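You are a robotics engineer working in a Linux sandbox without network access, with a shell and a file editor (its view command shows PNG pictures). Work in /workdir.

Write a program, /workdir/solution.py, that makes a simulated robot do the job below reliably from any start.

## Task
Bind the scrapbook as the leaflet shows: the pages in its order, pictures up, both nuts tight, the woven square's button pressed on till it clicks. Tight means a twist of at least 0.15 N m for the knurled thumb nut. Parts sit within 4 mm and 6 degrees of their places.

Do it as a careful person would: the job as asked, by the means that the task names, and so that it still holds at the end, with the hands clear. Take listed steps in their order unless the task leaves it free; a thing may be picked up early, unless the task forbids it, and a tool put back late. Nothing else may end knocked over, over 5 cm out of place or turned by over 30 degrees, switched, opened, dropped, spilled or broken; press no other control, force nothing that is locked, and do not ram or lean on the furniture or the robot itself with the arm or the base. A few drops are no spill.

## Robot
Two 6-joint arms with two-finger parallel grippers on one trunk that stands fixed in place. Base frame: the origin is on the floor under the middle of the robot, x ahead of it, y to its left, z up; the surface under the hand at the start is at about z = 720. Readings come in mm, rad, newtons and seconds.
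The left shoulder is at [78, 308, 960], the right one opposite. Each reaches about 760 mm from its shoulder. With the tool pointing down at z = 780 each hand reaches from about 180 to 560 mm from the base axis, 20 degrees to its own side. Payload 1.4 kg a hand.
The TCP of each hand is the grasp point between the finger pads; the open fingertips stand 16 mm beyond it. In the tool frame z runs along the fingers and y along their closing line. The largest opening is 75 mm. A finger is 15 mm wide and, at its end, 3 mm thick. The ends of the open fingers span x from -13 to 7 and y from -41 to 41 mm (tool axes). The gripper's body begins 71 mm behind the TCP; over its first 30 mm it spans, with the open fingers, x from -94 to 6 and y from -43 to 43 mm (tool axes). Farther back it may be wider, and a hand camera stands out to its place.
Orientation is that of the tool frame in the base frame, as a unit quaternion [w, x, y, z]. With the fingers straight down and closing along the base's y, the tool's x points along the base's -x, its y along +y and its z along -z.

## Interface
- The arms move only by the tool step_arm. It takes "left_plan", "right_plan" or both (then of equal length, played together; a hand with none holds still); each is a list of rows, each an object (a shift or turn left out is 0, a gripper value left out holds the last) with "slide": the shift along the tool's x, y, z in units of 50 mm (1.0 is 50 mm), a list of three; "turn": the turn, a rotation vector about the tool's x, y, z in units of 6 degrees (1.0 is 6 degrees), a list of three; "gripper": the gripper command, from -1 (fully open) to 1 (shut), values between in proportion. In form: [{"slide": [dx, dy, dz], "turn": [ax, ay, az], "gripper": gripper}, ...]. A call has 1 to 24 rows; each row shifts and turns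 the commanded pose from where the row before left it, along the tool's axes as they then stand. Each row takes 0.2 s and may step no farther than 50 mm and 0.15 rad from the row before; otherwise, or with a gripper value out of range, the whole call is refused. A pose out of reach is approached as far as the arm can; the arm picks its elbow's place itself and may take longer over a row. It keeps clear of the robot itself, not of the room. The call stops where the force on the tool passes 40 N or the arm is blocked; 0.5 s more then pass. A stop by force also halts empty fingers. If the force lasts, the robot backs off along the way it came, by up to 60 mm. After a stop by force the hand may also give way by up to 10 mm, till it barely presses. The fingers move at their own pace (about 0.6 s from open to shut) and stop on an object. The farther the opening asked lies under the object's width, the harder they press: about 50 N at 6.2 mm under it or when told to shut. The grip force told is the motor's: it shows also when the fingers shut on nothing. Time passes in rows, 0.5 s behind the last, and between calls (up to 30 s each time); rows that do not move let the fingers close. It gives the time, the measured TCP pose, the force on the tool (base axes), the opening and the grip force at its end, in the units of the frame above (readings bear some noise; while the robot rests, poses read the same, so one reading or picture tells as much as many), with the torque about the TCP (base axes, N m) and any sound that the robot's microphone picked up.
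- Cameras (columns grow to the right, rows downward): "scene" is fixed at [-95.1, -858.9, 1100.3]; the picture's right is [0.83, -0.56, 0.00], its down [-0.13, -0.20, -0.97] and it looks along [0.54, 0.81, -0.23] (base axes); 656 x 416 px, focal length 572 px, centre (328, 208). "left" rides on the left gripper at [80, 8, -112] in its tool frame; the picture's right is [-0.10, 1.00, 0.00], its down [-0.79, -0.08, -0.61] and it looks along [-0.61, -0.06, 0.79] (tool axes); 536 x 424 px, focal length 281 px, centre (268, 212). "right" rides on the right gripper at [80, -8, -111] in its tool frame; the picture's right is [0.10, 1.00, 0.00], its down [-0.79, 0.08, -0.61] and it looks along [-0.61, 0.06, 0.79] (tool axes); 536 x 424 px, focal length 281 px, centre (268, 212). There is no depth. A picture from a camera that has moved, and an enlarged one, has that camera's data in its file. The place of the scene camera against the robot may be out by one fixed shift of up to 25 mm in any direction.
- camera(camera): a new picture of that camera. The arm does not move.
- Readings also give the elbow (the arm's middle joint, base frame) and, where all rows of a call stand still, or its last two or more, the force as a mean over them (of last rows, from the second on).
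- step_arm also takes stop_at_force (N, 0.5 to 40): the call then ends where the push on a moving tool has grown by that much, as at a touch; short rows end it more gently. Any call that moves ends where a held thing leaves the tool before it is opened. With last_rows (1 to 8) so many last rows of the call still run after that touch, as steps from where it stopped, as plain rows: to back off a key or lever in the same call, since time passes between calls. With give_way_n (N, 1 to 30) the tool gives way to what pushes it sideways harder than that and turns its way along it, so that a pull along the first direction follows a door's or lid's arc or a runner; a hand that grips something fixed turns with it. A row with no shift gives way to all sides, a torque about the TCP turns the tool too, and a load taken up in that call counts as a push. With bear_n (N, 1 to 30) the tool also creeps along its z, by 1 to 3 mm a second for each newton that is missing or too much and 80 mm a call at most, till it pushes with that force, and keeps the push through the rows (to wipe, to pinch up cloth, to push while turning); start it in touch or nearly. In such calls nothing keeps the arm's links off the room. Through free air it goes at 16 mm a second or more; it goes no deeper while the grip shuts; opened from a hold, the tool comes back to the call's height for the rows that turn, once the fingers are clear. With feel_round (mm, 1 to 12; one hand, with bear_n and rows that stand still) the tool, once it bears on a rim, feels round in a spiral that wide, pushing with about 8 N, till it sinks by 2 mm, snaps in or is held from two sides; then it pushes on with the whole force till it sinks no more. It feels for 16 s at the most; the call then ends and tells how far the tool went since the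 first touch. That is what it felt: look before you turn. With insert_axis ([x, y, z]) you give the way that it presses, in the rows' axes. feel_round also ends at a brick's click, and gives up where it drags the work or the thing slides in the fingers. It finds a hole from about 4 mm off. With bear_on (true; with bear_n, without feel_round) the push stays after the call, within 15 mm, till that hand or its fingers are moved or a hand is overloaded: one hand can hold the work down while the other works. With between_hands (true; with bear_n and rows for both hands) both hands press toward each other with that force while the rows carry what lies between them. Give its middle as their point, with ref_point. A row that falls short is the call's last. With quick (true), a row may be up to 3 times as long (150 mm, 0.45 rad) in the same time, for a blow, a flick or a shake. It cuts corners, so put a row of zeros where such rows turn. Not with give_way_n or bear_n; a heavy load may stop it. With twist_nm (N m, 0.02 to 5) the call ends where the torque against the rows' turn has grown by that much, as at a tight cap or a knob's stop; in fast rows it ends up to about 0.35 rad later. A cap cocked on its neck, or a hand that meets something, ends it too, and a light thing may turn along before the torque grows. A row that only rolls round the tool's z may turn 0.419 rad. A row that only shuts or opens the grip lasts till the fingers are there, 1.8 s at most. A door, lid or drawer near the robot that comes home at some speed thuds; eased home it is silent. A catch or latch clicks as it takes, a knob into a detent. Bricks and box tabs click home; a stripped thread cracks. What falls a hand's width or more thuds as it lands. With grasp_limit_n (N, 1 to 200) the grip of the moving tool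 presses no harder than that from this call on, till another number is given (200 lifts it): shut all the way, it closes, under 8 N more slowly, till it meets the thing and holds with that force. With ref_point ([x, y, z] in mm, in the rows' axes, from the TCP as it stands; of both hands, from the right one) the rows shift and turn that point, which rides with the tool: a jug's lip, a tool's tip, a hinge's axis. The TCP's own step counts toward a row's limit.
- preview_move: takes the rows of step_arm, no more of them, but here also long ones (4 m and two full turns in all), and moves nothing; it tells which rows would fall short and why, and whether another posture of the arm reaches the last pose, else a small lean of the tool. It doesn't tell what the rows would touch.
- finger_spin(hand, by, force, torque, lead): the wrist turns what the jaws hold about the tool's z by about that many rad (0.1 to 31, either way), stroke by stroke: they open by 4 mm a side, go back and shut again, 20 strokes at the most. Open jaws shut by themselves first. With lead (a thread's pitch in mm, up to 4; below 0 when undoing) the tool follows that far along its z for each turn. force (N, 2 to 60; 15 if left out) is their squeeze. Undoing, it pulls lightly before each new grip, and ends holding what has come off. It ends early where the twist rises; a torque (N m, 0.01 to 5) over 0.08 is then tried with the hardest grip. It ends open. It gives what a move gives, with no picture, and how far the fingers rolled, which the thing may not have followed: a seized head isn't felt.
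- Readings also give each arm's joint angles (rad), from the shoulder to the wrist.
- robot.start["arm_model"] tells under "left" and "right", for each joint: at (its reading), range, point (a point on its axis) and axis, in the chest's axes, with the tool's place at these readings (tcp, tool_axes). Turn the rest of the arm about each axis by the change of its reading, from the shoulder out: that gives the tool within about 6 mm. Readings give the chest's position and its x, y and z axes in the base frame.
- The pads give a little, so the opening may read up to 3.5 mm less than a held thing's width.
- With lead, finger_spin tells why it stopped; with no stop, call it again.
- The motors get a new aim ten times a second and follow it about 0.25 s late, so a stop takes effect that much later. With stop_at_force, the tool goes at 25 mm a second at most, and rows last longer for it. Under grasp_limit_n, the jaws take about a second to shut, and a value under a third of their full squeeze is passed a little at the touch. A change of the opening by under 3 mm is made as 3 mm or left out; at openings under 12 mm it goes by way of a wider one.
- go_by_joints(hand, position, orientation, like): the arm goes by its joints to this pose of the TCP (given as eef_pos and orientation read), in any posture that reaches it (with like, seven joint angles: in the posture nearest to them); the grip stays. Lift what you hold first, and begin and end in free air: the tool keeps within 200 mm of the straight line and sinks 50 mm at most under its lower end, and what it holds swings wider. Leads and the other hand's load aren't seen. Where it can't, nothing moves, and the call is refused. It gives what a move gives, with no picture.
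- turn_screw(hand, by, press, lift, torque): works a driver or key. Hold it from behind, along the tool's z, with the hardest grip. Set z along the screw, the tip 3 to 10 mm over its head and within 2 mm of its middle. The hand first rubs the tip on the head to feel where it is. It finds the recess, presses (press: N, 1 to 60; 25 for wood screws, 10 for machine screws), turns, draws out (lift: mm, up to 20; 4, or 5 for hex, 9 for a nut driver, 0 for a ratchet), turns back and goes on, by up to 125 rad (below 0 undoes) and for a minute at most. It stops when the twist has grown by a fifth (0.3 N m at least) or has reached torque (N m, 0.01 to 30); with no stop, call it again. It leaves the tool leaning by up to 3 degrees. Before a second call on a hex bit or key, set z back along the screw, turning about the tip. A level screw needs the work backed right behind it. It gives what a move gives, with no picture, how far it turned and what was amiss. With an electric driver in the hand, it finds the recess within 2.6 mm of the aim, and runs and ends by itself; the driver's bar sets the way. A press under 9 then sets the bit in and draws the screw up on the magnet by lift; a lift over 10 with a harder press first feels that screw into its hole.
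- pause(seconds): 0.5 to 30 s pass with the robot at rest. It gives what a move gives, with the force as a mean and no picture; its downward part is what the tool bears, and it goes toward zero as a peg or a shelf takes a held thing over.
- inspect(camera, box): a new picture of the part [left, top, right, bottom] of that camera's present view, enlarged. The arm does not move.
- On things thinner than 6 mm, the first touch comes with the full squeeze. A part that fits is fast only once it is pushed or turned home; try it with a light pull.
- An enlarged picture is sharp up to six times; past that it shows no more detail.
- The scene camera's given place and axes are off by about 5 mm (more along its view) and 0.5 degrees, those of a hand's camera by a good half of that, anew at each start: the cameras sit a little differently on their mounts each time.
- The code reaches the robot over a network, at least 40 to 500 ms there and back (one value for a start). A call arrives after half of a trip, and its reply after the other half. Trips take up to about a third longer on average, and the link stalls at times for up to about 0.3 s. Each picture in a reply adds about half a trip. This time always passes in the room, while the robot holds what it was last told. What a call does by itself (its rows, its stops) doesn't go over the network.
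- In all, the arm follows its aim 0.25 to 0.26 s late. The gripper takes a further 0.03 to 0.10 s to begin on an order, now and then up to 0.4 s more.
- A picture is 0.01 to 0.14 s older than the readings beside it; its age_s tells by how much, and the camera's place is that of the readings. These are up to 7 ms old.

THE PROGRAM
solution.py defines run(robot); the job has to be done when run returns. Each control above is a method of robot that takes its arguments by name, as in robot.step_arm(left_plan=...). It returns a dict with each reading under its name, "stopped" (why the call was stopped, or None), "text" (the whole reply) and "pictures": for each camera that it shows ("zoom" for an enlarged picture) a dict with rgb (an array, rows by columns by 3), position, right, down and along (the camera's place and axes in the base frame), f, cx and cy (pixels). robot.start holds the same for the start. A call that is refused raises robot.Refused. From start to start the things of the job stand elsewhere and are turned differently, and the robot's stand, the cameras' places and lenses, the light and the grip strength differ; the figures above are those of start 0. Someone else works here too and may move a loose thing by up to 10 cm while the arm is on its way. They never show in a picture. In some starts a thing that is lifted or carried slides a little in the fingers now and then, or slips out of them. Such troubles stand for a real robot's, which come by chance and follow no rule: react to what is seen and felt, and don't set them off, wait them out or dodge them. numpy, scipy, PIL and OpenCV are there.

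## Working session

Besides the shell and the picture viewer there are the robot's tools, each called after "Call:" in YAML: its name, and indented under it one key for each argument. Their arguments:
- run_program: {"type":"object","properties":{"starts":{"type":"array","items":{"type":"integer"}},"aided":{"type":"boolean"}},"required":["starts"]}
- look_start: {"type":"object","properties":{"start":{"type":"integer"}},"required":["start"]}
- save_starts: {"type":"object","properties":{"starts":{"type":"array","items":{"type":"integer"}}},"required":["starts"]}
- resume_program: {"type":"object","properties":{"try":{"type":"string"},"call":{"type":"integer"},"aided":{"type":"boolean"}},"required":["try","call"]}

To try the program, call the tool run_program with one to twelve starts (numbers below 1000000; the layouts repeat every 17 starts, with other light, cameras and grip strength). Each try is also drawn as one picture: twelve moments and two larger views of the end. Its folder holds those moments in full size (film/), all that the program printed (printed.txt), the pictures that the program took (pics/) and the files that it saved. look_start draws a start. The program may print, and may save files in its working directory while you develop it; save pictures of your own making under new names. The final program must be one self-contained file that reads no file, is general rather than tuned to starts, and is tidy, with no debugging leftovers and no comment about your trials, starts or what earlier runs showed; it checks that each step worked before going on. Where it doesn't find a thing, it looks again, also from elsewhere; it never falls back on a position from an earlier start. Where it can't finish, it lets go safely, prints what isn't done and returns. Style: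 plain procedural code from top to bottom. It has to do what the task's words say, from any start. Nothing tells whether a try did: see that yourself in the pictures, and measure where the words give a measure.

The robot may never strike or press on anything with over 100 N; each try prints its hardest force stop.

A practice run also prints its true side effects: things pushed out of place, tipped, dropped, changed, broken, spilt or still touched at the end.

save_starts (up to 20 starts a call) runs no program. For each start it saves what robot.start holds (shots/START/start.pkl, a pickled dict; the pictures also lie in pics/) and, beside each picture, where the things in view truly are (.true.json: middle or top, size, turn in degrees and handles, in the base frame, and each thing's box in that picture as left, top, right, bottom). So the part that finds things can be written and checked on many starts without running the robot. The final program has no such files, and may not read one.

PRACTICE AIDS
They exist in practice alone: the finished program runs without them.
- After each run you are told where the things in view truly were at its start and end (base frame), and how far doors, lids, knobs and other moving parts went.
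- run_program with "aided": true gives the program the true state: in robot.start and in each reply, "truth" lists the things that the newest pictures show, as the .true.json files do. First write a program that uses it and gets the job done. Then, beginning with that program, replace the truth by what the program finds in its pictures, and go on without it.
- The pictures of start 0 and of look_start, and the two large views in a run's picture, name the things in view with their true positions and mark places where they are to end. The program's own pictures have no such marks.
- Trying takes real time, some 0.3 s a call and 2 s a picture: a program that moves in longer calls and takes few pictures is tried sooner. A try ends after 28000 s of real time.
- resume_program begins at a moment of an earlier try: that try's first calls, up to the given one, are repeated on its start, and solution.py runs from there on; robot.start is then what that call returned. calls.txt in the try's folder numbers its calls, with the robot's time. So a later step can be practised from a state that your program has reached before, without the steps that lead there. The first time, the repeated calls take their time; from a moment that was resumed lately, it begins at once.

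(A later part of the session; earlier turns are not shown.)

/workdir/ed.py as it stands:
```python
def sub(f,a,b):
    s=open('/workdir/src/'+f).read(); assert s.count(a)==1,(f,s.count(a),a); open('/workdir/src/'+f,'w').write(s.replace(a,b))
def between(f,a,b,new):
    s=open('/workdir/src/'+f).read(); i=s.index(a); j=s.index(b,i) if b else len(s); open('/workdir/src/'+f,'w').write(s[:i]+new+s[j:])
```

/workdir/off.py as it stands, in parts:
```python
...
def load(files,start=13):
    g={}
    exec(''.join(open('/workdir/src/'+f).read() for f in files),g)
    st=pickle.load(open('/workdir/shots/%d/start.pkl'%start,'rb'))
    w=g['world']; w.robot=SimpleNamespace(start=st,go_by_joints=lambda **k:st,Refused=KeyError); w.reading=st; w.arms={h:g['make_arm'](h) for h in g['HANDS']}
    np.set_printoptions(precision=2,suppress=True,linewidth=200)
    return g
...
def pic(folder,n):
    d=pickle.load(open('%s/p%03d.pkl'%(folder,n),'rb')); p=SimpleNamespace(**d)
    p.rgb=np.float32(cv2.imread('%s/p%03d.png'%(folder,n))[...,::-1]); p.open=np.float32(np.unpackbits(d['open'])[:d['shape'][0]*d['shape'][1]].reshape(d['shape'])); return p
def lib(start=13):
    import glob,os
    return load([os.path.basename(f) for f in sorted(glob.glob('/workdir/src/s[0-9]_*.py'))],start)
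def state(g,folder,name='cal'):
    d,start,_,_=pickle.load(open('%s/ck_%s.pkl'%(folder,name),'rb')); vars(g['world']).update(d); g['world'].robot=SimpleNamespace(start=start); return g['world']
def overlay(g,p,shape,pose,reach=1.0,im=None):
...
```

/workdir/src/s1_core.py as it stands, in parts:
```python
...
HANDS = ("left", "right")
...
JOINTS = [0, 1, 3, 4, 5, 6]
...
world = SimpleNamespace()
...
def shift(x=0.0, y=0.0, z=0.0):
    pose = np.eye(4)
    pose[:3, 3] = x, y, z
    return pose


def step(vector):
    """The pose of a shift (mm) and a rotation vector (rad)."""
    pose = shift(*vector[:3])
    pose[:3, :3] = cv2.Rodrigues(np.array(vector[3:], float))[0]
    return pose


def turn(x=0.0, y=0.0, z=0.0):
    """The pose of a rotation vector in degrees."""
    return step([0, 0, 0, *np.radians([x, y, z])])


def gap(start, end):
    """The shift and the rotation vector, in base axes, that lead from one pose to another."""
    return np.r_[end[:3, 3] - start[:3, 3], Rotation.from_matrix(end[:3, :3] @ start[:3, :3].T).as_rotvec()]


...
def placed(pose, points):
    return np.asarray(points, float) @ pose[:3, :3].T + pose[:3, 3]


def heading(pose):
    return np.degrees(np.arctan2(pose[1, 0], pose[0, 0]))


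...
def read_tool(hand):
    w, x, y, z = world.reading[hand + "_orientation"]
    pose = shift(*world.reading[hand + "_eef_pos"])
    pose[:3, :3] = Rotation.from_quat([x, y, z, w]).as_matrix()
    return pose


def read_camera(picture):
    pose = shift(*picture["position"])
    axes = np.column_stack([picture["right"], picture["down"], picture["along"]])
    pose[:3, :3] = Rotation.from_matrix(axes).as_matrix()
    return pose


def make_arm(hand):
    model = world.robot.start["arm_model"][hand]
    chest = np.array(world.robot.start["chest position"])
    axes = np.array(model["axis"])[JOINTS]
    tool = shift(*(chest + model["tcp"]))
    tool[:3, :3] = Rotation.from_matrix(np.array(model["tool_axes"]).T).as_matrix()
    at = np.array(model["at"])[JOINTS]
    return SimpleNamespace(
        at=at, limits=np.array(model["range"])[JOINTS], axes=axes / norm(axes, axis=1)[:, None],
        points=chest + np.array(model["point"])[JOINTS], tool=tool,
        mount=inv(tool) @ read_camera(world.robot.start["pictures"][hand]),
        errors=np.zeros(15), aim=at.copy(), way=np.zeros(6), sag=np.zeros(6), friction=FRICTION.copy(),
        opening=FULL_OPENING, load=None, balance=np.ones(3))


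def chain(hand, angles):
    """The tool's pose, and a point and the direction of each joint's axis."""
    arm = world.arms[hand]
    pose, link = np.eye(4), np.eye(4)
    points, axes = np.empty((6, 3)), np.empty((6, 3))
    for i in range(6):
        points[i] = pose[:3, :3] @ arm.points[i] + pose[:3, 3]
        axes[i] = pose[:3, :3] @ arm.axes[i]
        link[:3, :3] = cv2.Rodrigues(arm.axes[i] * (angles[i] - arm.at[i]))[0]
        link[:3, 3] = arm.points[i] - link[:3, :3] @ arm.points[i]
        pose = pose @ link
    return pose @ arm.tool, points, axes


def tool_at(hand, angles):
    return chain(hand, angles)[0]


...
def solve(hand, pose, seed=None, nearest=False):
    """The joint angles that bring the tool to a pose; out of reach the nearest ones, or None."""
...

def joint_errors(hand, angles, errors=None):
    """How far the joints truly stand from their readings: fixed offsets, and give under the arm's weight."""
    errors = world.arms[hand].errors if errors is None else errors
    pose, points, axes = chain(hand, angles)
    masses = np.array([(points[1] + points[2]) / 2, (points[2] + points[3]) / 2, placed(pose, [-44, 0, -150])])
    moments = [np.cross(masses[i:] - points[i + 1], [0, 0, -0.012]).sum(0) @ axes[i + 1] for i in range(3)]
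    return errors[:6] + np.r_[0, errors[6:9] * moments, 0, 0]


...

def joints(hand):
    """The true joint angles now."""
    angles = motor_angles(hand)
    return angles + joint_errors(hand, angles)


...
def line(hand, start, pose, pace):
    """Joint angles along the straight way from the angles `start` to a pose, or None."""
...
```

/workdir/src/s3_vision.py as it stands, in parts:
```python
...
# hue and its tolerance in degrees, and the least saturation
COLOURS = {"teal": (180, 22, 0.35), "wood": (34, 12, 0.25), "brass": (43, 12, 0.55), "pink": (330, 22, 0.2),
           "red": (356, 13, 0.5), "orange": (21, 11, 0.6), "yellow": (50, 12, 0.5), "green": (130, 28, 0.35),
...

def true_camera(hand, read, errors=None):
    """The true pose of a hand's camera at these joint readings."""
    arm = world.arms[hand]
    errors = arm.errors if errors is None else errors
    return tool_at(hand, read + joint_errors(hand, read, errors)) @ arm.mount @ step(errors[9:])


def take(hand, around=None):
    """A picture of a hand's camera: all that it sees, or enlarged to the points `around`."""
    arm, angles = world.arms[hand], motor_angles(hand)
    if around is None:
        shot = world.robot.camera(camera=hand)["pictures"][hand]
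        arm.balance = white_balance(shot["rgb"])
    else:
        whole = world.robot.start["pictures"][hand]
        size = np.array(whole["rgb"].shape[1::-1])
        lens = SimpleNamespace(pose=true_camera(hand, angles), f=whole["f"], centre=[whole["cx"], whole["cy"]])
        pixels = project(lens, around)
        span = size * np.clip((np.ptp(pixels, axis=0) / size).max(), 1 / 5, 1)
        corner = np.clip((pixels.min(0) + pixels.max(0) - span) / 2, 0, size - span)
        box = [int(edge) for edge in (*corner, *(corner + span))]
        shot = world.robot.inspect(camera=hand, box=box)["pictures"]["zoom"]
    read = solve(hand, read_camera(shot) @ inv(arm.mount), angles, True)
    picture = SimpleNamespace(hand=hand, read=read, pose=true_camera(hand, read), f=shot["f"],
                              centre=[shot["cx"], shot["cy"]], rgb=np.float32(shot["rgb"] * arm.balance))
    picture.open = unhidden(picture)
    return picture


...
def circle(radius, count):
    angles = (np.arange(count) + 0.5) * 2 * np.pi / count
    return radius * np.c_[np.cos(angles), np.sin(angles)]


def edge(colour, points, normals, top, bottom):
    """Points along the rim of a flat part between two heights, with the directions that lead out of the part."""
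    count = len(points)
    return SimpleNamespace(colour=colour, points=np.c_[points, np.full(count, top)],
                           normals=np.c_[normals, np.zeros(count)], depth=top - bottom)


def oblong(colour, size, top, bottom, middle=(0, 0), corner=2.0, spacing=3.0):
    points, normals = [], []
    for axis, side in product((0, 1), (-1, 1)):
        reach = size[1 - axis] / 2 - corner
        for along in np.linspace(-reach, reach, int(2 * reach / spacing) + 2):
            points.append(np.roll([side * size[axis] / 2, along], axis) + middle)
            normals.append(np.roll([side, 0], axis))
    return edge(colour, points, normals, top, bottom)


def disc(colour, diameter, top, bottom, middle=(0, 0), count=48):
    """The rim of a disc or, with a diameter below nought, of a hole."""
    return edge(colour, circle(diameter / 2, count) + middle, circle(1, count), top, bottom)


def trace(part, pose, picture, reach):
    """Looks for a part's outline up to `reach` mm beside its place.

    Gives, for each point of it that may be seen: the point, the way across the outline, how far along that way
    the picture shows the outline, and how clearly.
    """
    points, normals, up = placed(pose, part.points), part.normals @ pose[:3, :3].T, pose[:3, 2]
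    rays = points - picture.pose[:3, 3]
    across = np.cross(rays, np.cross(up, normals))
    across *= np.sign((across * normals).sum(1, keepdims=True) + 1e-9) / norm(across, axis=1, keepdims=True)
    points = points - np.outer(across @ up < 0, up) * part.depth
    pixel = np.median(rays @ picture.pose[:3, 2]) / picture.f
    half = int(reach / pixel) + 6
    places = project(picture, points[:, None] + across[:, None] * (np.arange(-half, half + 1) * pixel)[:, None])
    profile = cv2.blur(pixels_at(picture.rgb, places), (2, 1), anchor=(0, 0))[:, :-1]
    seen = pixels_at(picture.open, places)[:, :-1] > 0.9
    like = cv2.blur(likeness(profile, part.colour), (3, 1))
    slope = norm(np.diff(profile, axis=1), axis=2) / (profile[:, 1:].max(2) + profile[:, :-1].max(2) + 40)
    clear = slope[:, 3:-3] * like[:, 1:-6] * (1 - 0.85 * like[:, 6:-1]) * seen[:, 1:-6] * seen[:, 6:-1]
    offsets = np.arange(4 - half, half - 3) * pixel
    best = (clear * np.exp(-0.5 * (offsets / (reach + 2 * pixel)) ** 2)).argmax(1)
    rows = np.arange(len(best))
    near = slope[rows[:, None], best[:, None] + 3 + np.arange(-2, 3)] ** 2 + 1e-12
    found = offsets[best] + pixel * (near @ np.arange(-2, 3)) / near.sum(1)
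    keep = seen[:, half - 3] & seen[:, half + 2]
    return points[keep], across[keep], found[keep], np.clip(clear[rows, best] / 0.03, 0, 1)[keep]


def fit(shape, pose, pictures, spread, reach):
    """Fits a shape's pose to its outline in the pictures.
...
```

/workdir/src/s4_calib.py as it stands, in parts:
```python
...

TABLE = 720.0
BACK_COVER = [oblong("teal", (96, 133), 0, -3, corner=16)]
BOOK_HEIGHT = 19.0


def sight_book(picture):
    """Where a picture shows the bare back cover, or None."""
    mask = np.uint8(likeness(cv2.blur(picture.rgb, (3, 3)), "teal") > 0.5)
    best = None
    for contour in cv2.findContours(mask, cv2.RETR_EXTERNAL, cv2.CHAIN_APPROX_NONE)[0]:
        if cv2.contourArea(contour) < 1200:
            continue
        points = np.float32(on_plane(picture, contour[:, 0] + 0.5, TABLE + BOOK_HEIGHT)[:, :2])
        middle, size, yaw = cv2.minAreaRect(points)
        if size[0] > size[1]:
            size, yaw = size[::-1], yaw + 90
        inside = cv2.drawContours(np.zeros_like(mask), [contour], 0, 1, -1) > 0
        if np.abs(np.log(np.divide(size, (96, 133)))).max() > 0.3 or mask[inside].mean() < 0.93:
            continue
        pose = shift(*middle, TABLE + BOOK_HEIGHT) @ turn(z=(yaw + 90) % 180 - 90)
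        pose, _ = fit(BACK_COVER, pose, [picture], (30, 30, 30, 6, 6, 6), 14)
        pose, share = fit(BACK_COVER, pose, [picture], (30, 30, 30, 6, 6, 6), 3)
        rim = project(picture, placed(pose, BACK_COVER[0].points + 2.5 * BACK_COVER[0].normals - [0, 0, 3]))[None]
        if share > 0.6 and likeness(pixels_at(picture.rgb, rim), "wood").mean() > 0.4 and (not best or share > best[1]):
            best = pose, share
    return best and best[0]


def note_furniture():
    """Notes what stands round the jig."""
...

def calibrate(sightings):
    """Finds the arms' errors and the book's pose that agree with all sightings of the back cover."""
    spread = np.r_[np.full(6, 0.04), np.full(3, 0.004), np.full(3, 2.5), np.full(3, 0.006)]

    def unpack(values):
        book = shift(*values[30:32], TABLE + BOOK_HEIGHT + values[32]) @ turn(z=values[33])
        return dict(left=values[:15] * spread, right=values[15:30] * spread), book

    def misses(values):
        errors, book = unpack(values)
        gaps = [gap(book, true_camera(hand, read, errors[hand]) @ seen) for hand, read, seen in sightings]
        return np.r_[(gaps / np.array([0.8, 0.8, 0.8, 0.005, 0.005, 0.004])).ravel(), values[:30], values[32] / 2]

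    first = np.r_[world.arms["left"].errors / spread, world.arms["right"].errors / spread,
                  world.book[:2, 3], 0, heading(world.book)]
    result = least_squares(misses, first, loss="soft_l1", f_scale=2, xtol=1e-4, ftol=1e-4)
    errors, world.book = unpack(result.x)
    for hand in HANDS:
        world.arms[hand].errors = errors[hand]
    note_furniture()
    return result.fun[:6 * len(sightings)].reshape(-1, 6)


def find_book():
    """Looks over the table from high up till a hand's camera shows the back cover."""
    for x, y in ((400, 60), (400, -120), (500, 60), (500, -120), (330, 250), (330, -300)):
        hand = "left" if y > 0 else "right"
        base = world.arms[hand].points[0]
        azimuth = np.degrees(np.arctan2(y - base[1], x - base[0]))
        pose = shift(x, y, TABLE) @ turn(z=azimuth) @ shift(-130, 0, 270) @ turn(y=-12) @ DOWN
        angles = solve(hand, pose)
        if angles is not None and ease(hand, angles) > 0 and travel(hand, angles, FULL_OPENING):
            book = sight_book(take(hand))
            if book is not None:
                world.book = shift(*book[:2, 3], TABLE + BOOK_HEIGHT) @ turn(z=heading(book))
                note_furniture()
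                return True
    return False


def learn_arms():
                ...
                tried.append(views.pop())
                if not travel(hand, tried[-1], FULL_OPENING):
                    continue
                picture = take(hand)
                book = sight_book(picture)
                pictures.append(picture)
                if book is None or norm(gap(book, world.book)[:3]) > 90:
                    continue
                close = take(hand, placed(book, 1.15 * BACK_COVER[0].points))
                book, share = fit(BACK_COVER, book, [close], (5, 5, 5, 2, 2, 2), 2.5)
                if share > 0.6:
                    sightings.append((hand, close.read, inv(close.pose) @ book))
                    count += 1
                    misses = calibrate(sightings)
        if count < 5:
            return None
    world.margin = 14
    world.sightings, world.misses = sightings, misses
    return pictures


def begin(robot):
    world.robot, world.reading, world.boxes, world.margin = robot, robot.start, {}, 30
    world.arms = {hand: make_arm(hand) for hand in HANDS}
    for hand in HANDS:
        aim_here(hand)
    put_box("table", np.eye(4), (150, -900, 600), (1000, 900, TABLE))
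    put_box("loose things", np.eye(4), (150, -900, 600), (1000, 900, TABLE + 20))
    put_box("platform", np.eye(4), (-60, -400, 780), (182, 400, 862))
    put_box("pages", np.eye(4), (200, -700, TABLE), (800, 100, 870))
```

View /tmp/m.png

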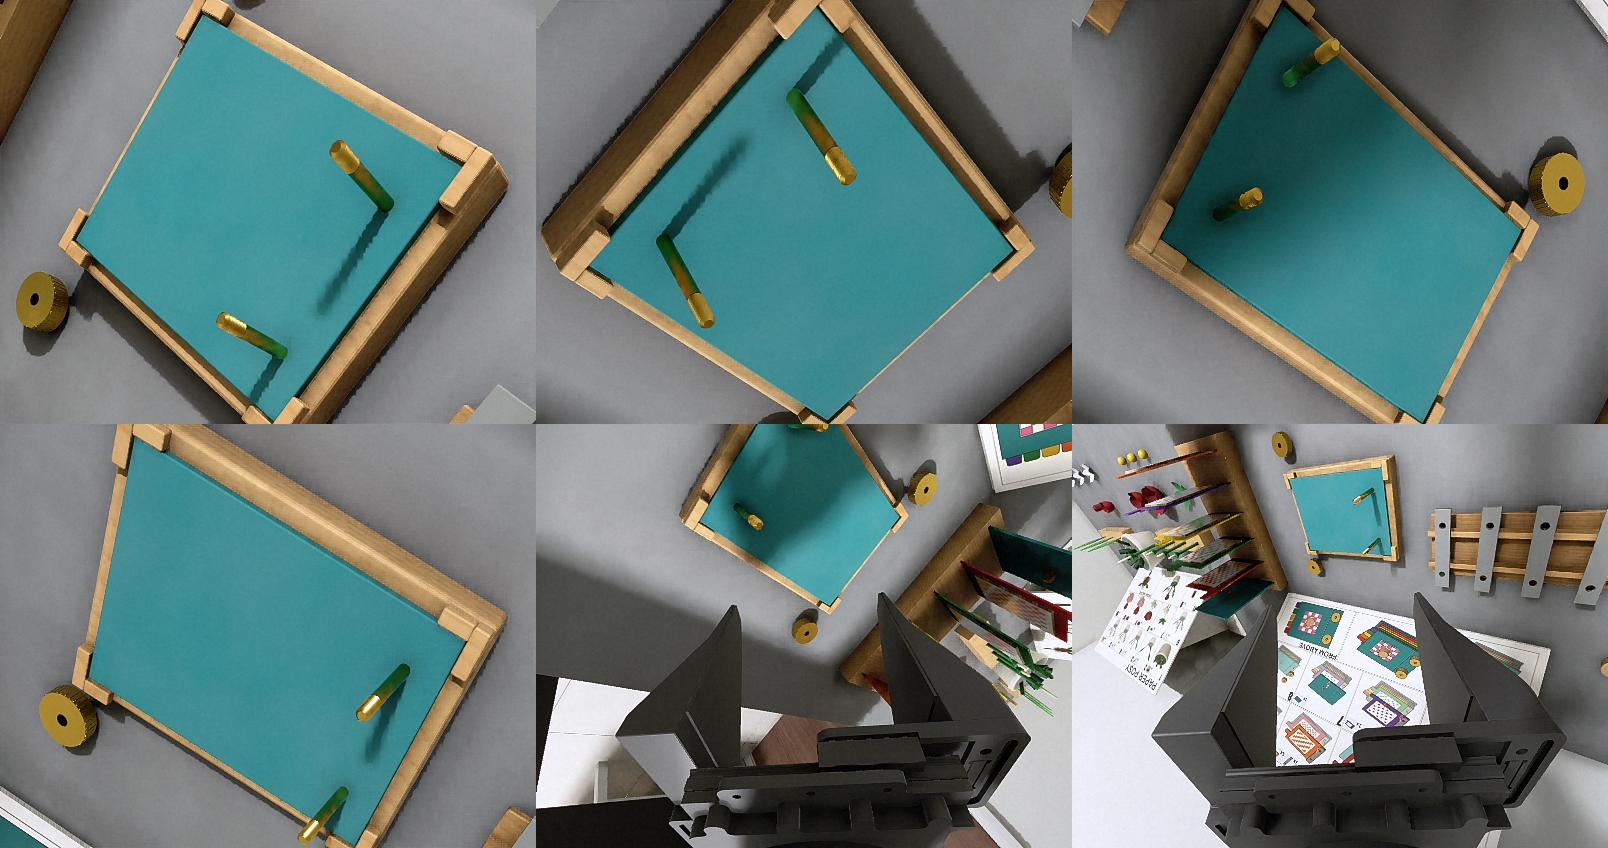

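```bash
cd /workdir && python3 - <<'E'
import ed
ed.sub('s4_calib.py','(96, 133), 0, -3, corner=16','(96, 133), 0, -4, corner=16')
E
cat >> off.py <<'E'
def rect(g,p,pose,xr,yr,res=0.2):
    xs=np.arange(xr[0],xr[1],res)+res/2; ys=np.arange(yr[1],yr[0],-res)-res/2
    X,Y=np.meshgrid(xs,ys); P=g['placed'](pose,np.stack([X,Y,0*X],-1)); uv=g['project'](p,P)
    return g['pixels_at'](p.rgb,uv),g['pixels_at'](p.open,uv)
def ruled(im,xr,yr,res=0.2,stepmm=10):
    im=np.uint8(np.clip(im,0,255))[...,::-1].copy()
    for x in range(int(np.ceil(xr[0]/stepmm))*stepmm,int(xr[1]),stepmm):
        u=int(round((x-xr[0])/res)); cv2.line(im,(u,0),(u,8),(255,255,255),1); cv2.putText(im,str(x),(u-8,20),0,.35,(255,255,255),1)
        for y in range(int(np.ceil(yr[0]/stepmm))*stepmm,int(yr[1]),stepmm):
            v=int(round((yr[1]-y)/res)); cv2.circle(im,(u,v),1,(255,255,255),-1)
    for y in range(int(np.ceil(yr[0]/stepmm))*stepmm,int(yr[1]),stepmm):
        v=int(round((yr[1]-y)/res)); cv2.putText(im,str(y),(2,v+4),0,.35,(255,255,255),1)
    return im
E
cat > an5.py <<'E'
from off import *
g=lib(); globals().update(g)
S=[]
for s in (0,12,1,8):
    f='runs/016_start%d'%s; w=state(g,f)
    for n in range(1,42):
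        p=pic(f,n)
        if p.f<400: continue
        p.pose=true_camera(p.hand,p.read); B,sh=fit(BACK_COVER,w.book,[p],(5,5,5,2,2,2),4); B,sh=fit(BACK_COVER,B,[p],(5,5,5,2,2,2),1.5)
        if sh>.7: p.pose=inv(B)@p.pose; S.append(p)
print(len(S)); pickle.dump(S,open('/tmp/S.pkl','wb'))
ims=[]
xr=(-65,65);yr=(-85,85)
for z in (-19,-4,1):
    R=[rect(g,p,shift(z=z),xr,yr,.22) for p in S]
    ims.append(ruled(sum(r*o[...,None] for r,o in R)/(1e-3+sum(o for r,o in R))[...,None],xr,yr,.22))
cv2.imwrite('/tmp/m.png',np.hstack(ims))
xr=(-36,-20);yr=(50,66); ims=[]
for z in (0,10,20,27,32,36,38,40):
  col=[]
  for xr in ((-36,-20),(20,36)):
    R=[rect(g,p,shift(z=z),xr,yr,.08) for p in S]
    col.append(ruled(sum(r*o[...,None] for r,o in R)/(1e-3+sum(o for r,o in R))[...,None],xr,yr,.08,2))
  ims.append(np.vstack(col))
cv2.imwrite('/tmp/m2.png',np.hstack(ims))
E
python3 an5.py
```

```text
72
```

View /tmp/m.png

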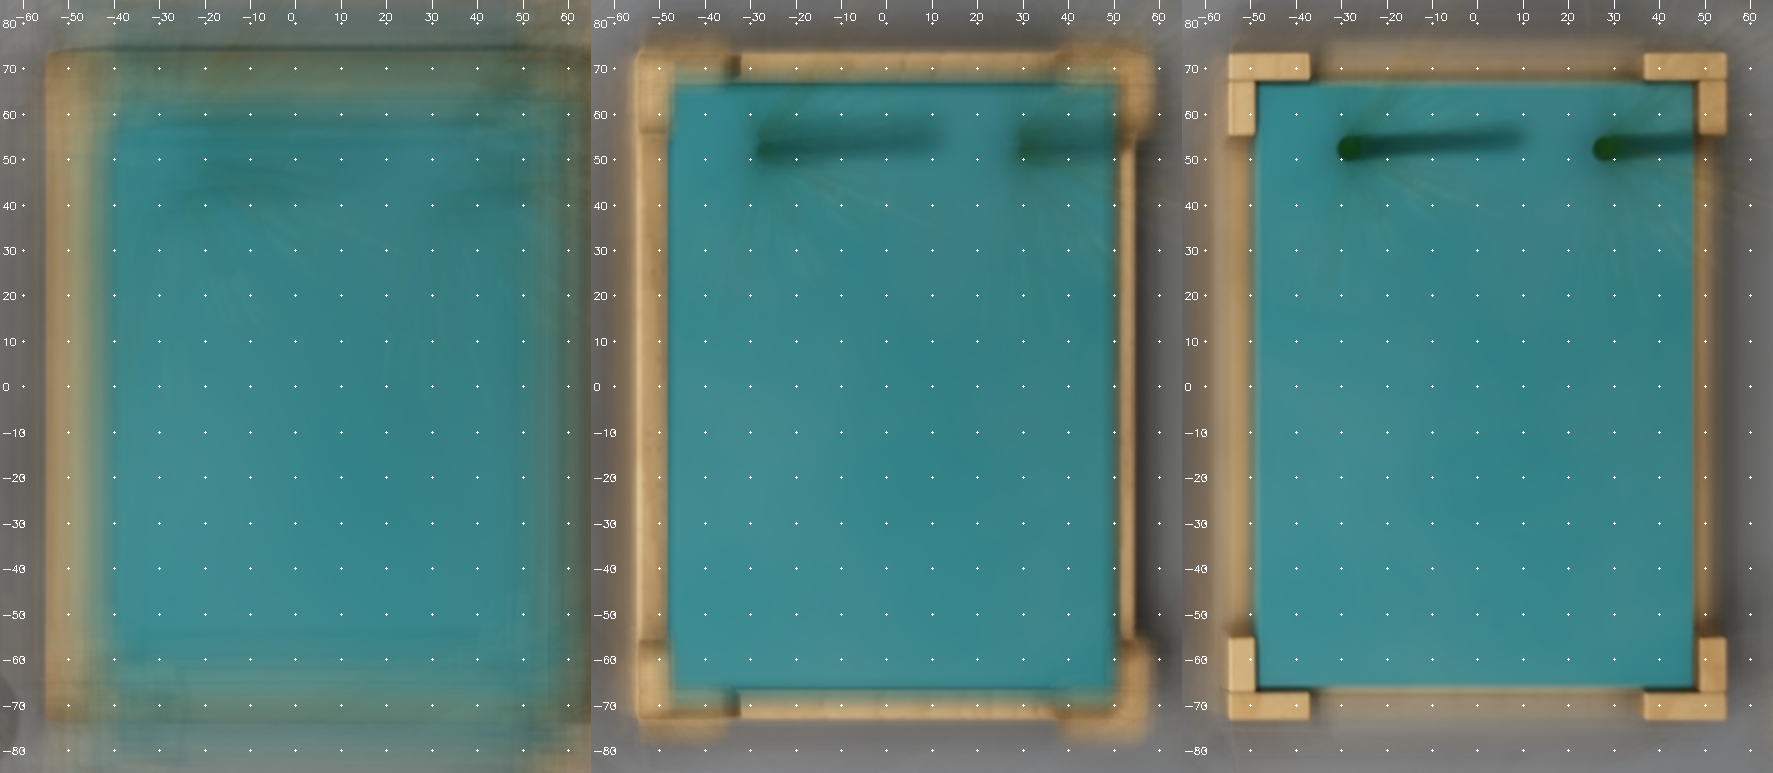

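View /tmp/m2.png

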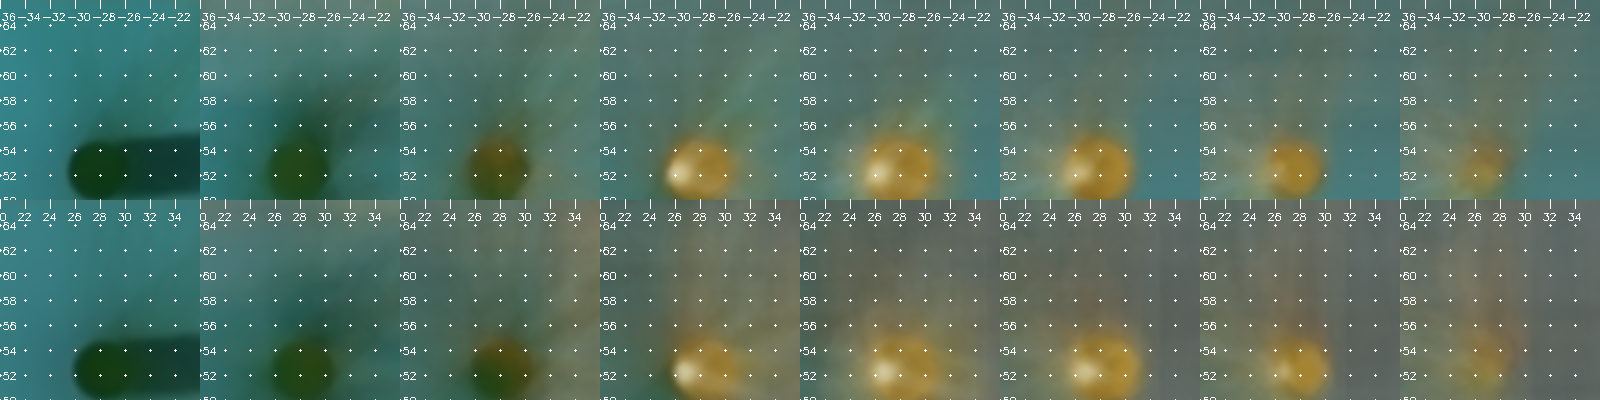

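```bash
cd /workdir && cat > an4.py <<'E'
from off import *
g=lib(); globals().update(g)
TR={0:(395,-133),12:(495,17),1:(345,-83),8:(445,-83)}
D=[]
for s,b in TR.items():
    f='runs/016_start%d'%s; w=state(g,f); S=[]
    for n in range(1,42):
        p=pic(f,n)
        if p.f<400: continue
        p.pose=true_camera(p.hand,p.read); B,sh=fit(BACK_COVER,w.book,[p],(5,5,5,2,2,2),4); B,sh=fit(BACK_COVER,B,[p],(15,15,15,4,4,4),1.5)
        if sh>.6: S.append((p.hand,p.read,inv(p.pose)@B))
        for t in p.truth:
            if 'back' in t['name']: T=t
    print(T)
    for h in HANDS: D.append((s,h,w.arms,shift(*b,739),[x for x in S if x[0]==h]))
pickle.dump(D,open('/tmp/D.pkl','wb'))
def moments(h,q):
    pose,points,axes=chain(h,q)
    masses=np.array([(points[1]+points[2])/2,(points[2]+points[3])/2,placed(pose,[-30,0,-100])])
    return np.array([np.cross(masses[min(max(i-1,0),2):]-points[i],[0,0,-0.012]).sum(0)@axes[i] for i in range(6)])
for name in ('base','flex6','gain','lens','backl','sin','baseshift','basetilt','basepos'):
  out=[];X=[]
  for s,h,arms,B,S in D:
    world.arms=arms; M=[moments(h,x[1]) for x in S]; qm=np.mean([x[1] for x in S],0)
    def f(v):
        r=[]
        for (hh,q,seen),m in zip(S,M):
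            qq=q+v[:6]*.04+np.r_[0,v[6:9]*.004,0,0]*m; e=v[15:]; seen=seen.copy(); Bs=np.eye(4)
            if name=='flex6': qq=qq+e*.01*m*[0,0,0,0,1,1]
            if name=='gain': qq=qq+e*.01*(q-qm)
            if name=='sin': qq=qq+e*.01*np.sin(2*q)
            if name=='backl': qq=qq+e*.005*np.tanh(m/0.05)*[0,0,0,0,1,1]
            if name=='lens': seen[:3,3]*=1+e[0]*.01
            O=shift(*arms[h].points[0])
            if name=='basepos': Bs=O@step(e*[3,3,3,.01,.01,.01])@inv(O)
            if name=='baseshift': Bs=step(e*[3,3,3,0,0,0])
            if name=='basetilt': Bs=O@step(e*[0,0,0,.01,.01,.01])@inv(O)
            r.append(gap(B,Bs@tool_at(h,qq)@arms[h].mount@step(v[9:15]*[2.5,2.5,2.5,.006,.006,.006])@seen)/[.8,.8,.8,.005,.005,.004])
        return np.r_[np.ravel(r),v]
    r=least_squares(f,np.zeros(21)); out.append(2*r.cost); X.append(r.x)
  print(name,np.round(out),round(sum(out)))
  if name in('base','gain','basepos'): print(np.array(X)[:,6:15] if name=='base' else np.array(X)[:,15:])
E
python3 an4.py
```

```text
{'name': 'scrapbook back cover', 'centre': [395.0, -133.0, 756.0], 'size': [133.0, 96.0, 42.0], 'yaw': -90.0, 'tilt': 0, 'foot_top_z': [735.0, 777.0]}
{'name': 'scrapbook back cover', 'centre': [495.0, 17.0, 756.0], 'size': [133.0, 96.0, 42.0], 'yaw': -90.0, 'tilt': 0, 'foot_top_z': [735.0, 777.0]}
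{'name': 'scrapbook back cover', 'centre': [345.0, -83.0, 756.0], 'size': [133.0, 96.0, 42.0], 'yaw': -90.0, 'tilt': 0, 'foot_top_z': [735.0, 777.0]}
{'name': 'scrapbook back cover', 'centre': [445.0, -83.0, 756.0], 'size': [133.0, 96.0, 42.0], 'yaw': -90.0, 'tilt': 0, 'foot_top_z': [735.0, 777.0]}
base [ 76. 235.  85.  87. 137.  85.  67.  73.] 844
[[ 0.02 -0.11  0.12 -1.29  0.37 -1.04  0.43  0.25  1.12]
 [-0.64 -0.46  1.97  0.79 -2.36  2.91  0.55 -0.08 -0.56]
 [ 0.03 -0.37  1.18 -1.17 -1.47  1.64  0.19  0.4   0.66]
 [ 0.15 -0.43  1.41  1.33  0.14  0.33 -0.04  0.57 -0.24]
 [-0.21  0.2   2.41  0.13 -0.11  1.64 -0.36 -0.65 -0.33]
 [ 0.14 -0.1   0.98 -0.19  0.9  -1.41 -0.63 -0.49 -0.57]
 [ 0.07 -0.08  1.17 -0.58 -0.94  0.99  0.01  0.18  0.37]
 [ 0.7   0.37  0.22  0.91  2.33 -0.86  0.4  -0.34 -0.77]]
flex6 [ 74. 161.  76.  81. 125.  84.  61.  71.] 732
gain [ 67. 107.  64.  75.  90.  79.  52.  67.] 602
[[ 0.59  0.02  0.82 -0.01 -0.18 -0.21]
 [-0.83 -0.36  2.    1.62  1.57 -0.1 ]
 [-0.58  0.63  0.53  0.35  0.68 -0.01]
 [-0.41  0.77  0.47  0.1   0.48 -0.04]
 [-0.9   0.19  0.75 -0.55  0.46 -0.04]
 [-0.25  0.39  0.57  0.7   0.23 -0.07]
 [-0.04  0.4   0.77 -0.01  0.68  0.05]
 [-0.34  0.76 -0.56  0.   -0.2  -0.  ]]
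lens [ 67. 229.  84.  87. 137.  79.  66.  69.] 818
backl [ 65. 187.  83.  84. 136.  84.  63.  68.] 769
sin [ 68. 117.  68.  75.  99.  78.  50.  65.] 621
baseshift [63. 89. 76. 79. 80. 79. 65. 49.] 580
basetilt [ 53. 166.  56.  51. 100.  64.  48.  60.] 599
basepos [50. 58. 45. 46. 61. 57. 40. 38.] 395
[[-0.63  0.5  -0.23  0.88 -0.85  0.04]
 [ 3.14  1.48 -0.57  0.42 -1.55  0.14]
 [ 1.5   0.7  -0.94  0.16 -1.92 -0.04]
 [ 1.2  -0.38  0.03 -0.7  -1.88 -0.06]
 [ 0.99 -1.84  0.34  0.26 -1.23 -0.09]
 [-0.74 -0.49 -0.45 -0.23 -1.27 -0.  ]
 [ 1.4   0.53 -0.79  0.19 -1.74  0.05]
 [-1.62 -0.75 -1.   -0.49 -0.74 -0.03]]
```

```bash
cd /workdir && python3 - <<'E'
import ed
ed.between('s3_vision.py','def edge(colour','def oblong','''def edge(colour, points, normals, top, bottom):
    """Points along the rim of a flat part between two heights, with the directions that lead out of the part."""
    count = len(points)
    return SimpleNamespace(colour=colour, points=np.c_[points, np.full(count, top)],
                           normals=np.c_[normals, np.zeros(count)], depth=top - bottom, radii=None)


def rod(colour, diameter, top, bottom, middle):
    """The two flanks of an upright rod."""
    heights = np.repeat(np.arange(bottom, top, 0.75), 2)
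    return SimpleNamespace(colour=colour, points=np.c_[np.tile(middle, (len(heights), 1)), heights],
                           radii=np.resize([diameter / 2, -diameter / 2], len(heights)))


def portion(part, keep):
    """Those points of a rim for which keep(x, y) holds."""
    chosen = keep(*part.points[:, :2].T)
    return SimpleNamespace(**{**vars(part), "points": part.points[chosen], "normals": part.normals[chosen]})


''')
ed.between('s3_vision.py','def trace(','    pixel = np.median','''def outline(part, pose, eye):
    """The points of a part that bound it as seen from `eye`, and the ways across that outline."""
    points, up = placed(pose, part.points), pose[:3, 2]
    if part.radii is not None:
        across = np.cross(points - eye, up) * part.radii[:, None]
        across /= norm(across, axis=1, keepdims=True)
        return points + across * np.abs(part.radii)[:, None], across
    normals = part.normals @ pose[:3, :3].T
    across = np.cross(points - eye, np.cross(up, normals))
    across *= np.sign((across * normals).sum(1, keepdims=True) + 1e-9) / norm(across, axis=1, keepdims=True)
    return points - np.outer(across @ up < 0, up) * part.depth, across


def trace(part, pose, picture, reach):
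    """Looks for a part's outline up to `reach` mm beside its place.

    Gives, for each point of it that may be seen: the point, the way across the outline, how far along that way
    the picture shows the outline, and how clearly.
    """
    points, across = outline(part, pose, picture.pose[:3, 3])
    rays = points - picture.pose[:3, 3]
''')
E
cat > an6.py <<'E'
from off import *
g=lib(); globals().update(g)
S=pickle.load(open('/tmp/S.pkl','rb'))
g['COLOURS']['thread']=(40,16,0.3)
def model(v):
    blocks=portion(oblong("wood",v[4:6],v[6],v[7],corner=2,spacing=2),lambda x,y:(abs(x)>39)&(abs(y)>57.5))
    return [oblong("teal",(96,v[0]),0,v[1],corner=16),portion(oblong("wood",v[4:6],v[2],v[7],corner=23),lambda x,y:x<999),blocks]+[rod('thread',v[8],36,28,(s*v[9],v[10])) for s in(-1,1)]+[portion(disc('thread',v[11],v[3],v[3]-1,(s*v[9],v[10]),16),lambda x,y:x<999) for s in (-1,1)][:0]
v=np.array([133,-4,-4,38,109.6,146.6,1,-19,5.5,28,52.5,4])
P=[np.eye(4) for p in S]
for it in range(4):
    sh=model(v); A=[];b=[]
    for i,p in enumerate(S):
        P[i],share=fit(sh,P[i],[p],(15,15,15,4,4,4),1.2)
        rows=[];F=[];C=[]
        for k,part in enumerate(sh):
            pts,ac=outline(part,P[i],p.pose[:3,3]); t=trace(part,P[i],p,0.8)
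            if not len(t[0]): continue
            idx=[np.abs(pts-q).sum(1).argmin() for q in t[0]]
            d=[]
            for j in range(len(v)):
                m2=model(v+1e-3*np.eye(len(v))[j])[k]
                d.append(((outline(m2,P[i],p.pose[:3,3])[0]-pts)*ac).sum(1)[idx]/1e-3 if len(m2.points)==len(pts) else np.zeros(len(idx)))
            rows.append(np.c_[np.array(d).T,t[1],np.cross(t[0],t[1])]);F.append(t[2]);C.append(t[3])
        R=np.vstack(rows);F=np.concatenate(F);C=np.concatenate(C); w=np.sqrt(C/(1+(F/.3)**2)**2)
        R=R*w[:,None];F=F*w; Q,_=np.linalg.qr(R[:,-6:]); A.append(R[:,:-6]-Q@(Q.T@R[:,:-6])); b.append(F-Q@(Q.T@F))
    A=np.vstack(A);b=np.concatenate(b); v=v+np.linalg.solve(A.T@A+np.eye(len(v)),A.T@b); print(v,b.std())
G=np.array([gap(np.eye(4),q) for q in P]); print(G.mean(0)*[1,1,1,1e3,1e3,1e3],G.std(0)*[1,1,1,1e3,1e3,1e3])
cv2.imwrite('/tmp/m.png',np.vstack([np.hstack([cv2.resize(overlay(g,S[i],model(v),P[i]),(536,424)) for i in r]) for r in((0,12,22),(40,50,65))]))
E
python3 an6.py
```

```text
[133.01  -3.44  -4.42  38.   109.99 147.02   0.85 -18.16   5.24  28.05  52.33   4.  ] 0.09336918857139312
[132.98  -3.1   -4.6   38.   110.15 147.17   0.81 -17.7    5.11  28.06  52.23   4.  ] 0.08440847402599837
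[132.96  -2.89  -4.66  38.   110.2  147.23   0.83 -17.44   5.06  28.06  52.18   4.  ] 0.08117415940968208
[132.95  -2.79  -4.69  38.   110.22 147.25   0.85 -17.31   5.03  28.06  52.15   4.  ] 0.08002270200220865
[-0.29  0.11  0.46  0.55 -2.17  0.01] [0.51 0.67 0.69 4.23 5.22 1.58]
```

View /tmp/m.png

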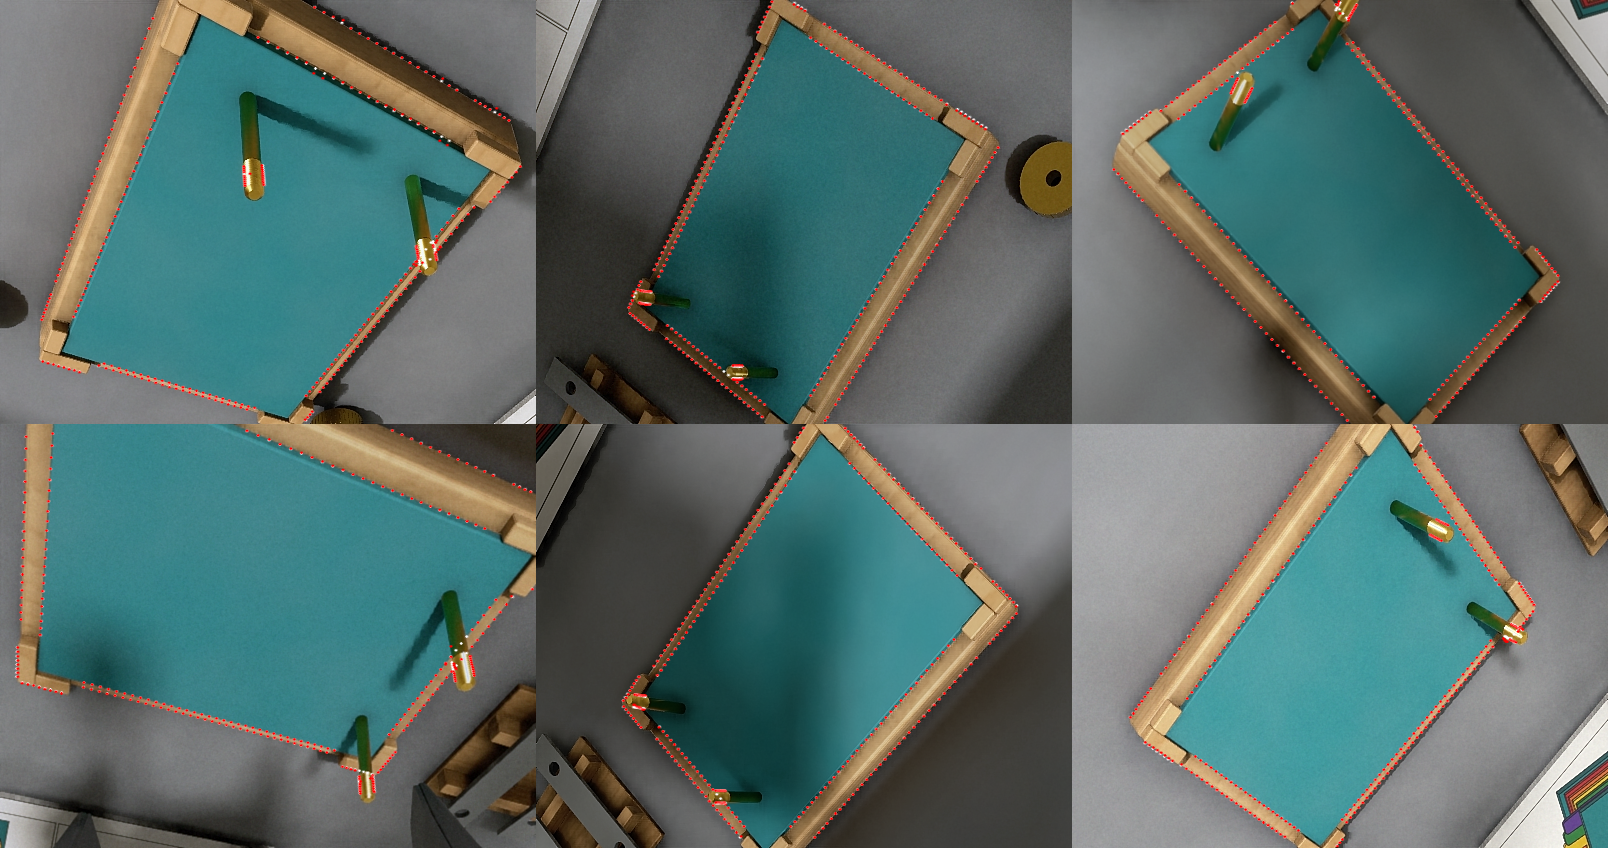

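```bash
cd /workdir && python3 - <<'E'
import ed
ed.between('s4_calib.py','TABLE = 720.0','def sight_book','''TABLE = 720.0
BOOK_HEIGHT = 18.0
HOLES = [(-28, 0), (28, 0)]
SPINE = shift(y=52.2)  # midway between the posts, in the book's frame
TIP = 39.0
BACK_COVER = oblong("teal", (96, 133), 0, -2.8, corner=16)
BOOK = [BACK_COVER, oblong("wood", (110.2, 147.2), -4.7, -17.3, corner=23),
        portion(oblong("wood", (110.2, 147.2), 0.85, -17.3, spacing=2), lambda x, y: (abs(x) > 39) & (abs(y) > 57.5)),
        *(rod("thread", 5, 36.5, 28.5, np.add(hole, SPINE[:2, 3])) for hole in HOLES)]


''')
s=open('src/s4_calib.py').read()
s=s.replace('fit(BACK_COVER, pose, [picture], (30, 30, 30, 6, 6, 6), 14)','fit([BACK_COVER], pose, [picture], (30, 30, 30, 6, 6, 6), 14)').replace('fit(BACK_COVER, pose, [picture], (30, 30, 30, 6, 6, 6), 3)','fit([BACK_COVER], pose, [picture], (30, 30, 30, 6, 6, 6), 3)').replace('BACK_COVER[0]','BACK_COVER').replace('fit(BACK_COVER, book, [close], (5, 5, 5, 2, 2, 2), 2.5)','fit(BOOK, book, [close], (15, 15, 15, 4, 4, 4), 2.5)').replace('1.15 * BACK','1.25 * BACK')
open('src/s4_calib.py','w').write(s)
ed.sub('s3_vision.py','"pink": (330, 22, 0.2),','"thread": (40, 16, 0.3),\n           "pink": (330, 22, 0.2),')
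E
sed -i 's/fit(BACK_COVER,w.book/fit([BACK_COVER],w.book/; s/fit(BACK_COVER,B,\[p\],(15,15,15,4,4,4),1.5)/fit(BOOK,B,[p],(15,15,15,4,4,4),2.5)/; s/shift(\*b,739)/shift(*b,738)/; s/    print(T)/    pass/' an4.py; python3 an4.py
```

```text
base [ 75. 206.  48.  56.  89.  65.  44.  62.] 645
[[-0.07 -0.41  0.42 -1.23  0.35 -0.44  0.68  0.22  1.08]
 [-0.64 -0.72  2.29  0.51 -2.36  3.77  1.    0.14 -0.29]
 [ 0.   -0.56  1.42 -0.9  -1.58  2.07  0.29  0.17  0.39]
 [ 0.05 -0.75  1.53  0.95  0.03  0.65 -0.01  0.9   0.14]
 [-0.27  0.43  1.94 -0.37 -0.5   2.3  -0.49 -0.04  0.33]
 [ 0.18  0.09  0.96 -0.21  0.77 -0.59 -0.36 -0.5  -0.57]
 [-0.04 -0.36  1.13 -0.59 -1.22  1.35 -0.12  0.22  0.41]
 [ 0.66  0.35  0.19  0.74  2.28 -0.46  0.54 -0.14 -0.55]]
flex6 [ 72. 159.  45.  54.  84.  65.  43.  55.] 577
gain [ 68. 112.  34.  45.  65.  63.  35.  50.] 472
[[ 0.36 -0.32  0.29 -0.73 -0.44 -0.11]
 [-0.86 -0.54  1.76  1.17  1.06 -0.01]
 [-0.63  0.34  0.53  0.17  0.28 -0.01]
 [-0.5   0.55  0.5  -0.14  0.12 -0.07]
 [-0.7  -0.18  0.19 -0.82  0.25 -0.08]
 [-0.26  0.16  0.34  0.12 -0.19 -0.02]
 [-0.41  0.01  0.43 -0.44  0.1   0.06]
 [-0.51  0.54 -0.46  0.05 -0.65  0.09]]
lens [ 73. 193.  47.  56.  85.  64.  44.  61.] 622
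backl [ 68. 176.  47.  54.  89.  64.  42.  56.] 596
sin [ 66. 123.  40.  47.  74.  61.  36.  51.] 496
baseshift [67. 65. 36. 48. 49. 52. 39. 37.] 393
basetilt [ 38. 163.  40.  40.  69.  33.  35.  46.] 466
basepos [38. 48. 29. 34. 39. 30. 21. 29.] 267
[[ 0.21  0.5   0.22  1.47 -1.11  0.01]
 [ 2.96  1.87 -0.11 -0.01 -1.09  0.14]
 [ 1.52  0.17 -0.58  0.29 -0.82 -0.02]
 [ 1.05 -0.09  0.45 -0.73 -1.   -0.08]
 [ 0.9  -1.66  0.24  0.44 -0.78 -0.09]
 [-0.8   0.2   0.03 -0.77 -0.89 -0.02]
 [ 1.9   0.27 -0.28  0.84 -1.    0.05]
 [-1.68 -0.24 -0.45 -0.77 -0.1  -0.04]]
```

```bash
cd /workdir && python3 - <<'E'
import ed
ed.sub('s1_core.py','        errors=np.zeros(15), aim=','        base=np.eye(4), offsets=np.zeros(6), give=np.zeros(3), lens=np.eye(4),\n        aim=')
ed.sub('s1_core.py','pose, link = np.eye(4), np.eye(4)','pose, link = arm.base, np.eye(4)')
ed.between('s1_core.py','def joint_errors','def joints(hand)','''def joint_errors(hand, angles):
    """How far the joints truly stand from their readings: fixed offsets, and give under the arm's weight."""
    arm = world.arms[hand]
    pose, points, axes = chain(hand, angles)
    masses = np.array([(points[1] + points[2]) / 2, (points[2] + points[3]) / 2, placed(pose, [-44, 0, -150])])
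    moments = [np.cross(masses[i:] - points[i + 1], [0, 0, -0.012]).sum(0) @ axes[i + 1] for i in range(3)]
    return arm.offsets + np.r_[0, arm.give * moments, 0, 0]


def motor_angles(hand):
    return solve(hand, world.arms[hand].base @ read_tool(hand), np.array(world.reading[hand + "_joint angles"])[JOINTS], True)


''')
ed.between('s3_vision.py','def true_camera','def take','''def true_camera(hand, read):
    """The true pose of a hand's camera at these joint readings."""
    arm = world.arms[hand]
    return tool_at(hand, read + joint_errors(hand, read)) @ arm.mount @ arm.lens


''')
ed.sub('s3_vision.py','solve(hand, read_camera(shot)','solve(hand, arm.base @ read_camera(shot)')
ed.between('s4_calib.py','def calibrate','def find_book','''def calibrate(sightings):
    """Finds the arms' errors and the book's pose that agree with all sightings of the book."""
    usual = np.repeat([0.04, 0.04, 0.003, 2.5, 0.006, 4, 0.01], 3)

    def misses(values):
        world.book = shift(*values[42:44], TABLE + BOOK_HEIGHT) @ turn(z=values[44])
        for hand, errors in zip(HANDS, values[:42].reshape(2, -1) * usual):
            arm = world.arms[hand]
            arm.offsets, arm.give, arm.lens = errors[:6], errors[6:9] + [0, 0, 0.004], step(errors[9:15])
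            arm.base = shift(*arm.points[0]) @ step(errors[15:]) @ shift(*-arm.points[0])
        gaps = [gap(world.book, true_camera(hand, read) @ seen) for hand, read, seen in sightings]
        return np.r_[(gaps / np.array([0.7, 0.7, 0.7, 0.004, 0.004, 0.003])).ravel(), values[:42]]

    first = np.r_[world.errors, world.book[:2, 3], heading(world.book)]
    values = least_squares(misses, first, loss="soft_l1", f_scale=2, xtol=1e-4, ftol=1e-4).x
    world.errors, world.misses = values[:42], misses(values)[:-42].reshape(-1, 6)
    note_furniture()


''')
ed.sub('s4_calib.py','misses = calibrate(sightings)','calibrate(sightings)')
ed.sub('s4_calib.py','    world.sightings, world.misses = sightings, misses\n','    for picture in pictures:\n        picture.pose = true_camera(picture.hand, picture.read)\n')
ed.sub('s4_calib.py','    world.arms = {hand','    world.errors = np.zeros(42)\n    world.arms = {hand')
E
cat >> off.py <<'E'
def recal(g,f):
    """old dataset -> new calibration"""
    w=state(g,f); old=w.book; S=[]; w.reading=w.robot.start
    for h in g['HANDS']:
        a=w.arms[h]; a.base=np.eye(4); a.offsets=a.errors[:6]; a.give=a.errors[6:9]; a.lens=g['step'](a.errors[9:])
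    import glob
    P=[pic(f,n+1) for n in range(len(glob.glob(f+'/p*.pkl')))]
    for p in P[:-16]:
        if p.f<400: continue
        p.pose=g['true_camera'](p.hand,p.read); B,sh=g['fit']([g['BACK_COVER']],old,[p],(5,5,5,2,2,2),4); B,sh=g['fit'](g['BOOK'],B,[p],(15,15,15,4,4,4),2.5)
        if sh>.5: S.append((p.hand,p.read,np.linalg.inv(p.pose)@B))
    w.errors=np.zeros(42); g['calibrate'](S)
    for p in P: p.pose=g['true_camera'](p.hand,p.read)
    print(f,len(S),w.book[:3,3],g['heading'](w.book),np.sqrt((w.misses**2).mean(0)))
    return w,P
E
cat > an7.py <<'E'
from off import *
g=lib(); globals().update(g); D={}
for s in (0,12,1,8):
    w,P=recal(g,'runs/016_start%d'%s); D[s]=({k:v for k,v in vars(w).items() if k!='robot'},P)
pickle.dump(D,open('/tmp/D.pkl','wb'))
w,P=D[0]; B=w['book']; ims=[]
for n,(x,y,z),r in ((41,(-75,280,1),45),(43,(40,215,-1),50),(45,(165,305,-7),20),(53,(-84,-72,-6),20)):
    ims.append(ruled(rect(g,P[n-1],B@shift(x,y,z),(-r,r),(-r,r),r/200)[0],(-r,r),(-r,r),r/200,10 if r>30 else 5))
cv2.imwrite('/tmp/m.png',np.hstack(ims))
E
python3 an7.py
```

```text
runs/016_start0 18 [ 387.56 -142.19  738.  ] -0.8503073961749441 [1.11 1.04 0.73 0.53 0.58 0.8 ]
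runs/016_start12 18 [489.85  18.33 738.  ] 0.1835668633721474 [0.84 1.01 0.79 0.66 0.64 0.7 ]
runs/016_start1 17 [346.03 -77.54 738.  ] 0.6206677351097695 [0.98 1.08 0.62 0.71 0.59 0.87]
runs/016_start8 18 [446.12 -75.18 738.  ] 1.2550017738632275 [0.46 0.89 0.52 0.63 0.54 0.61]
```

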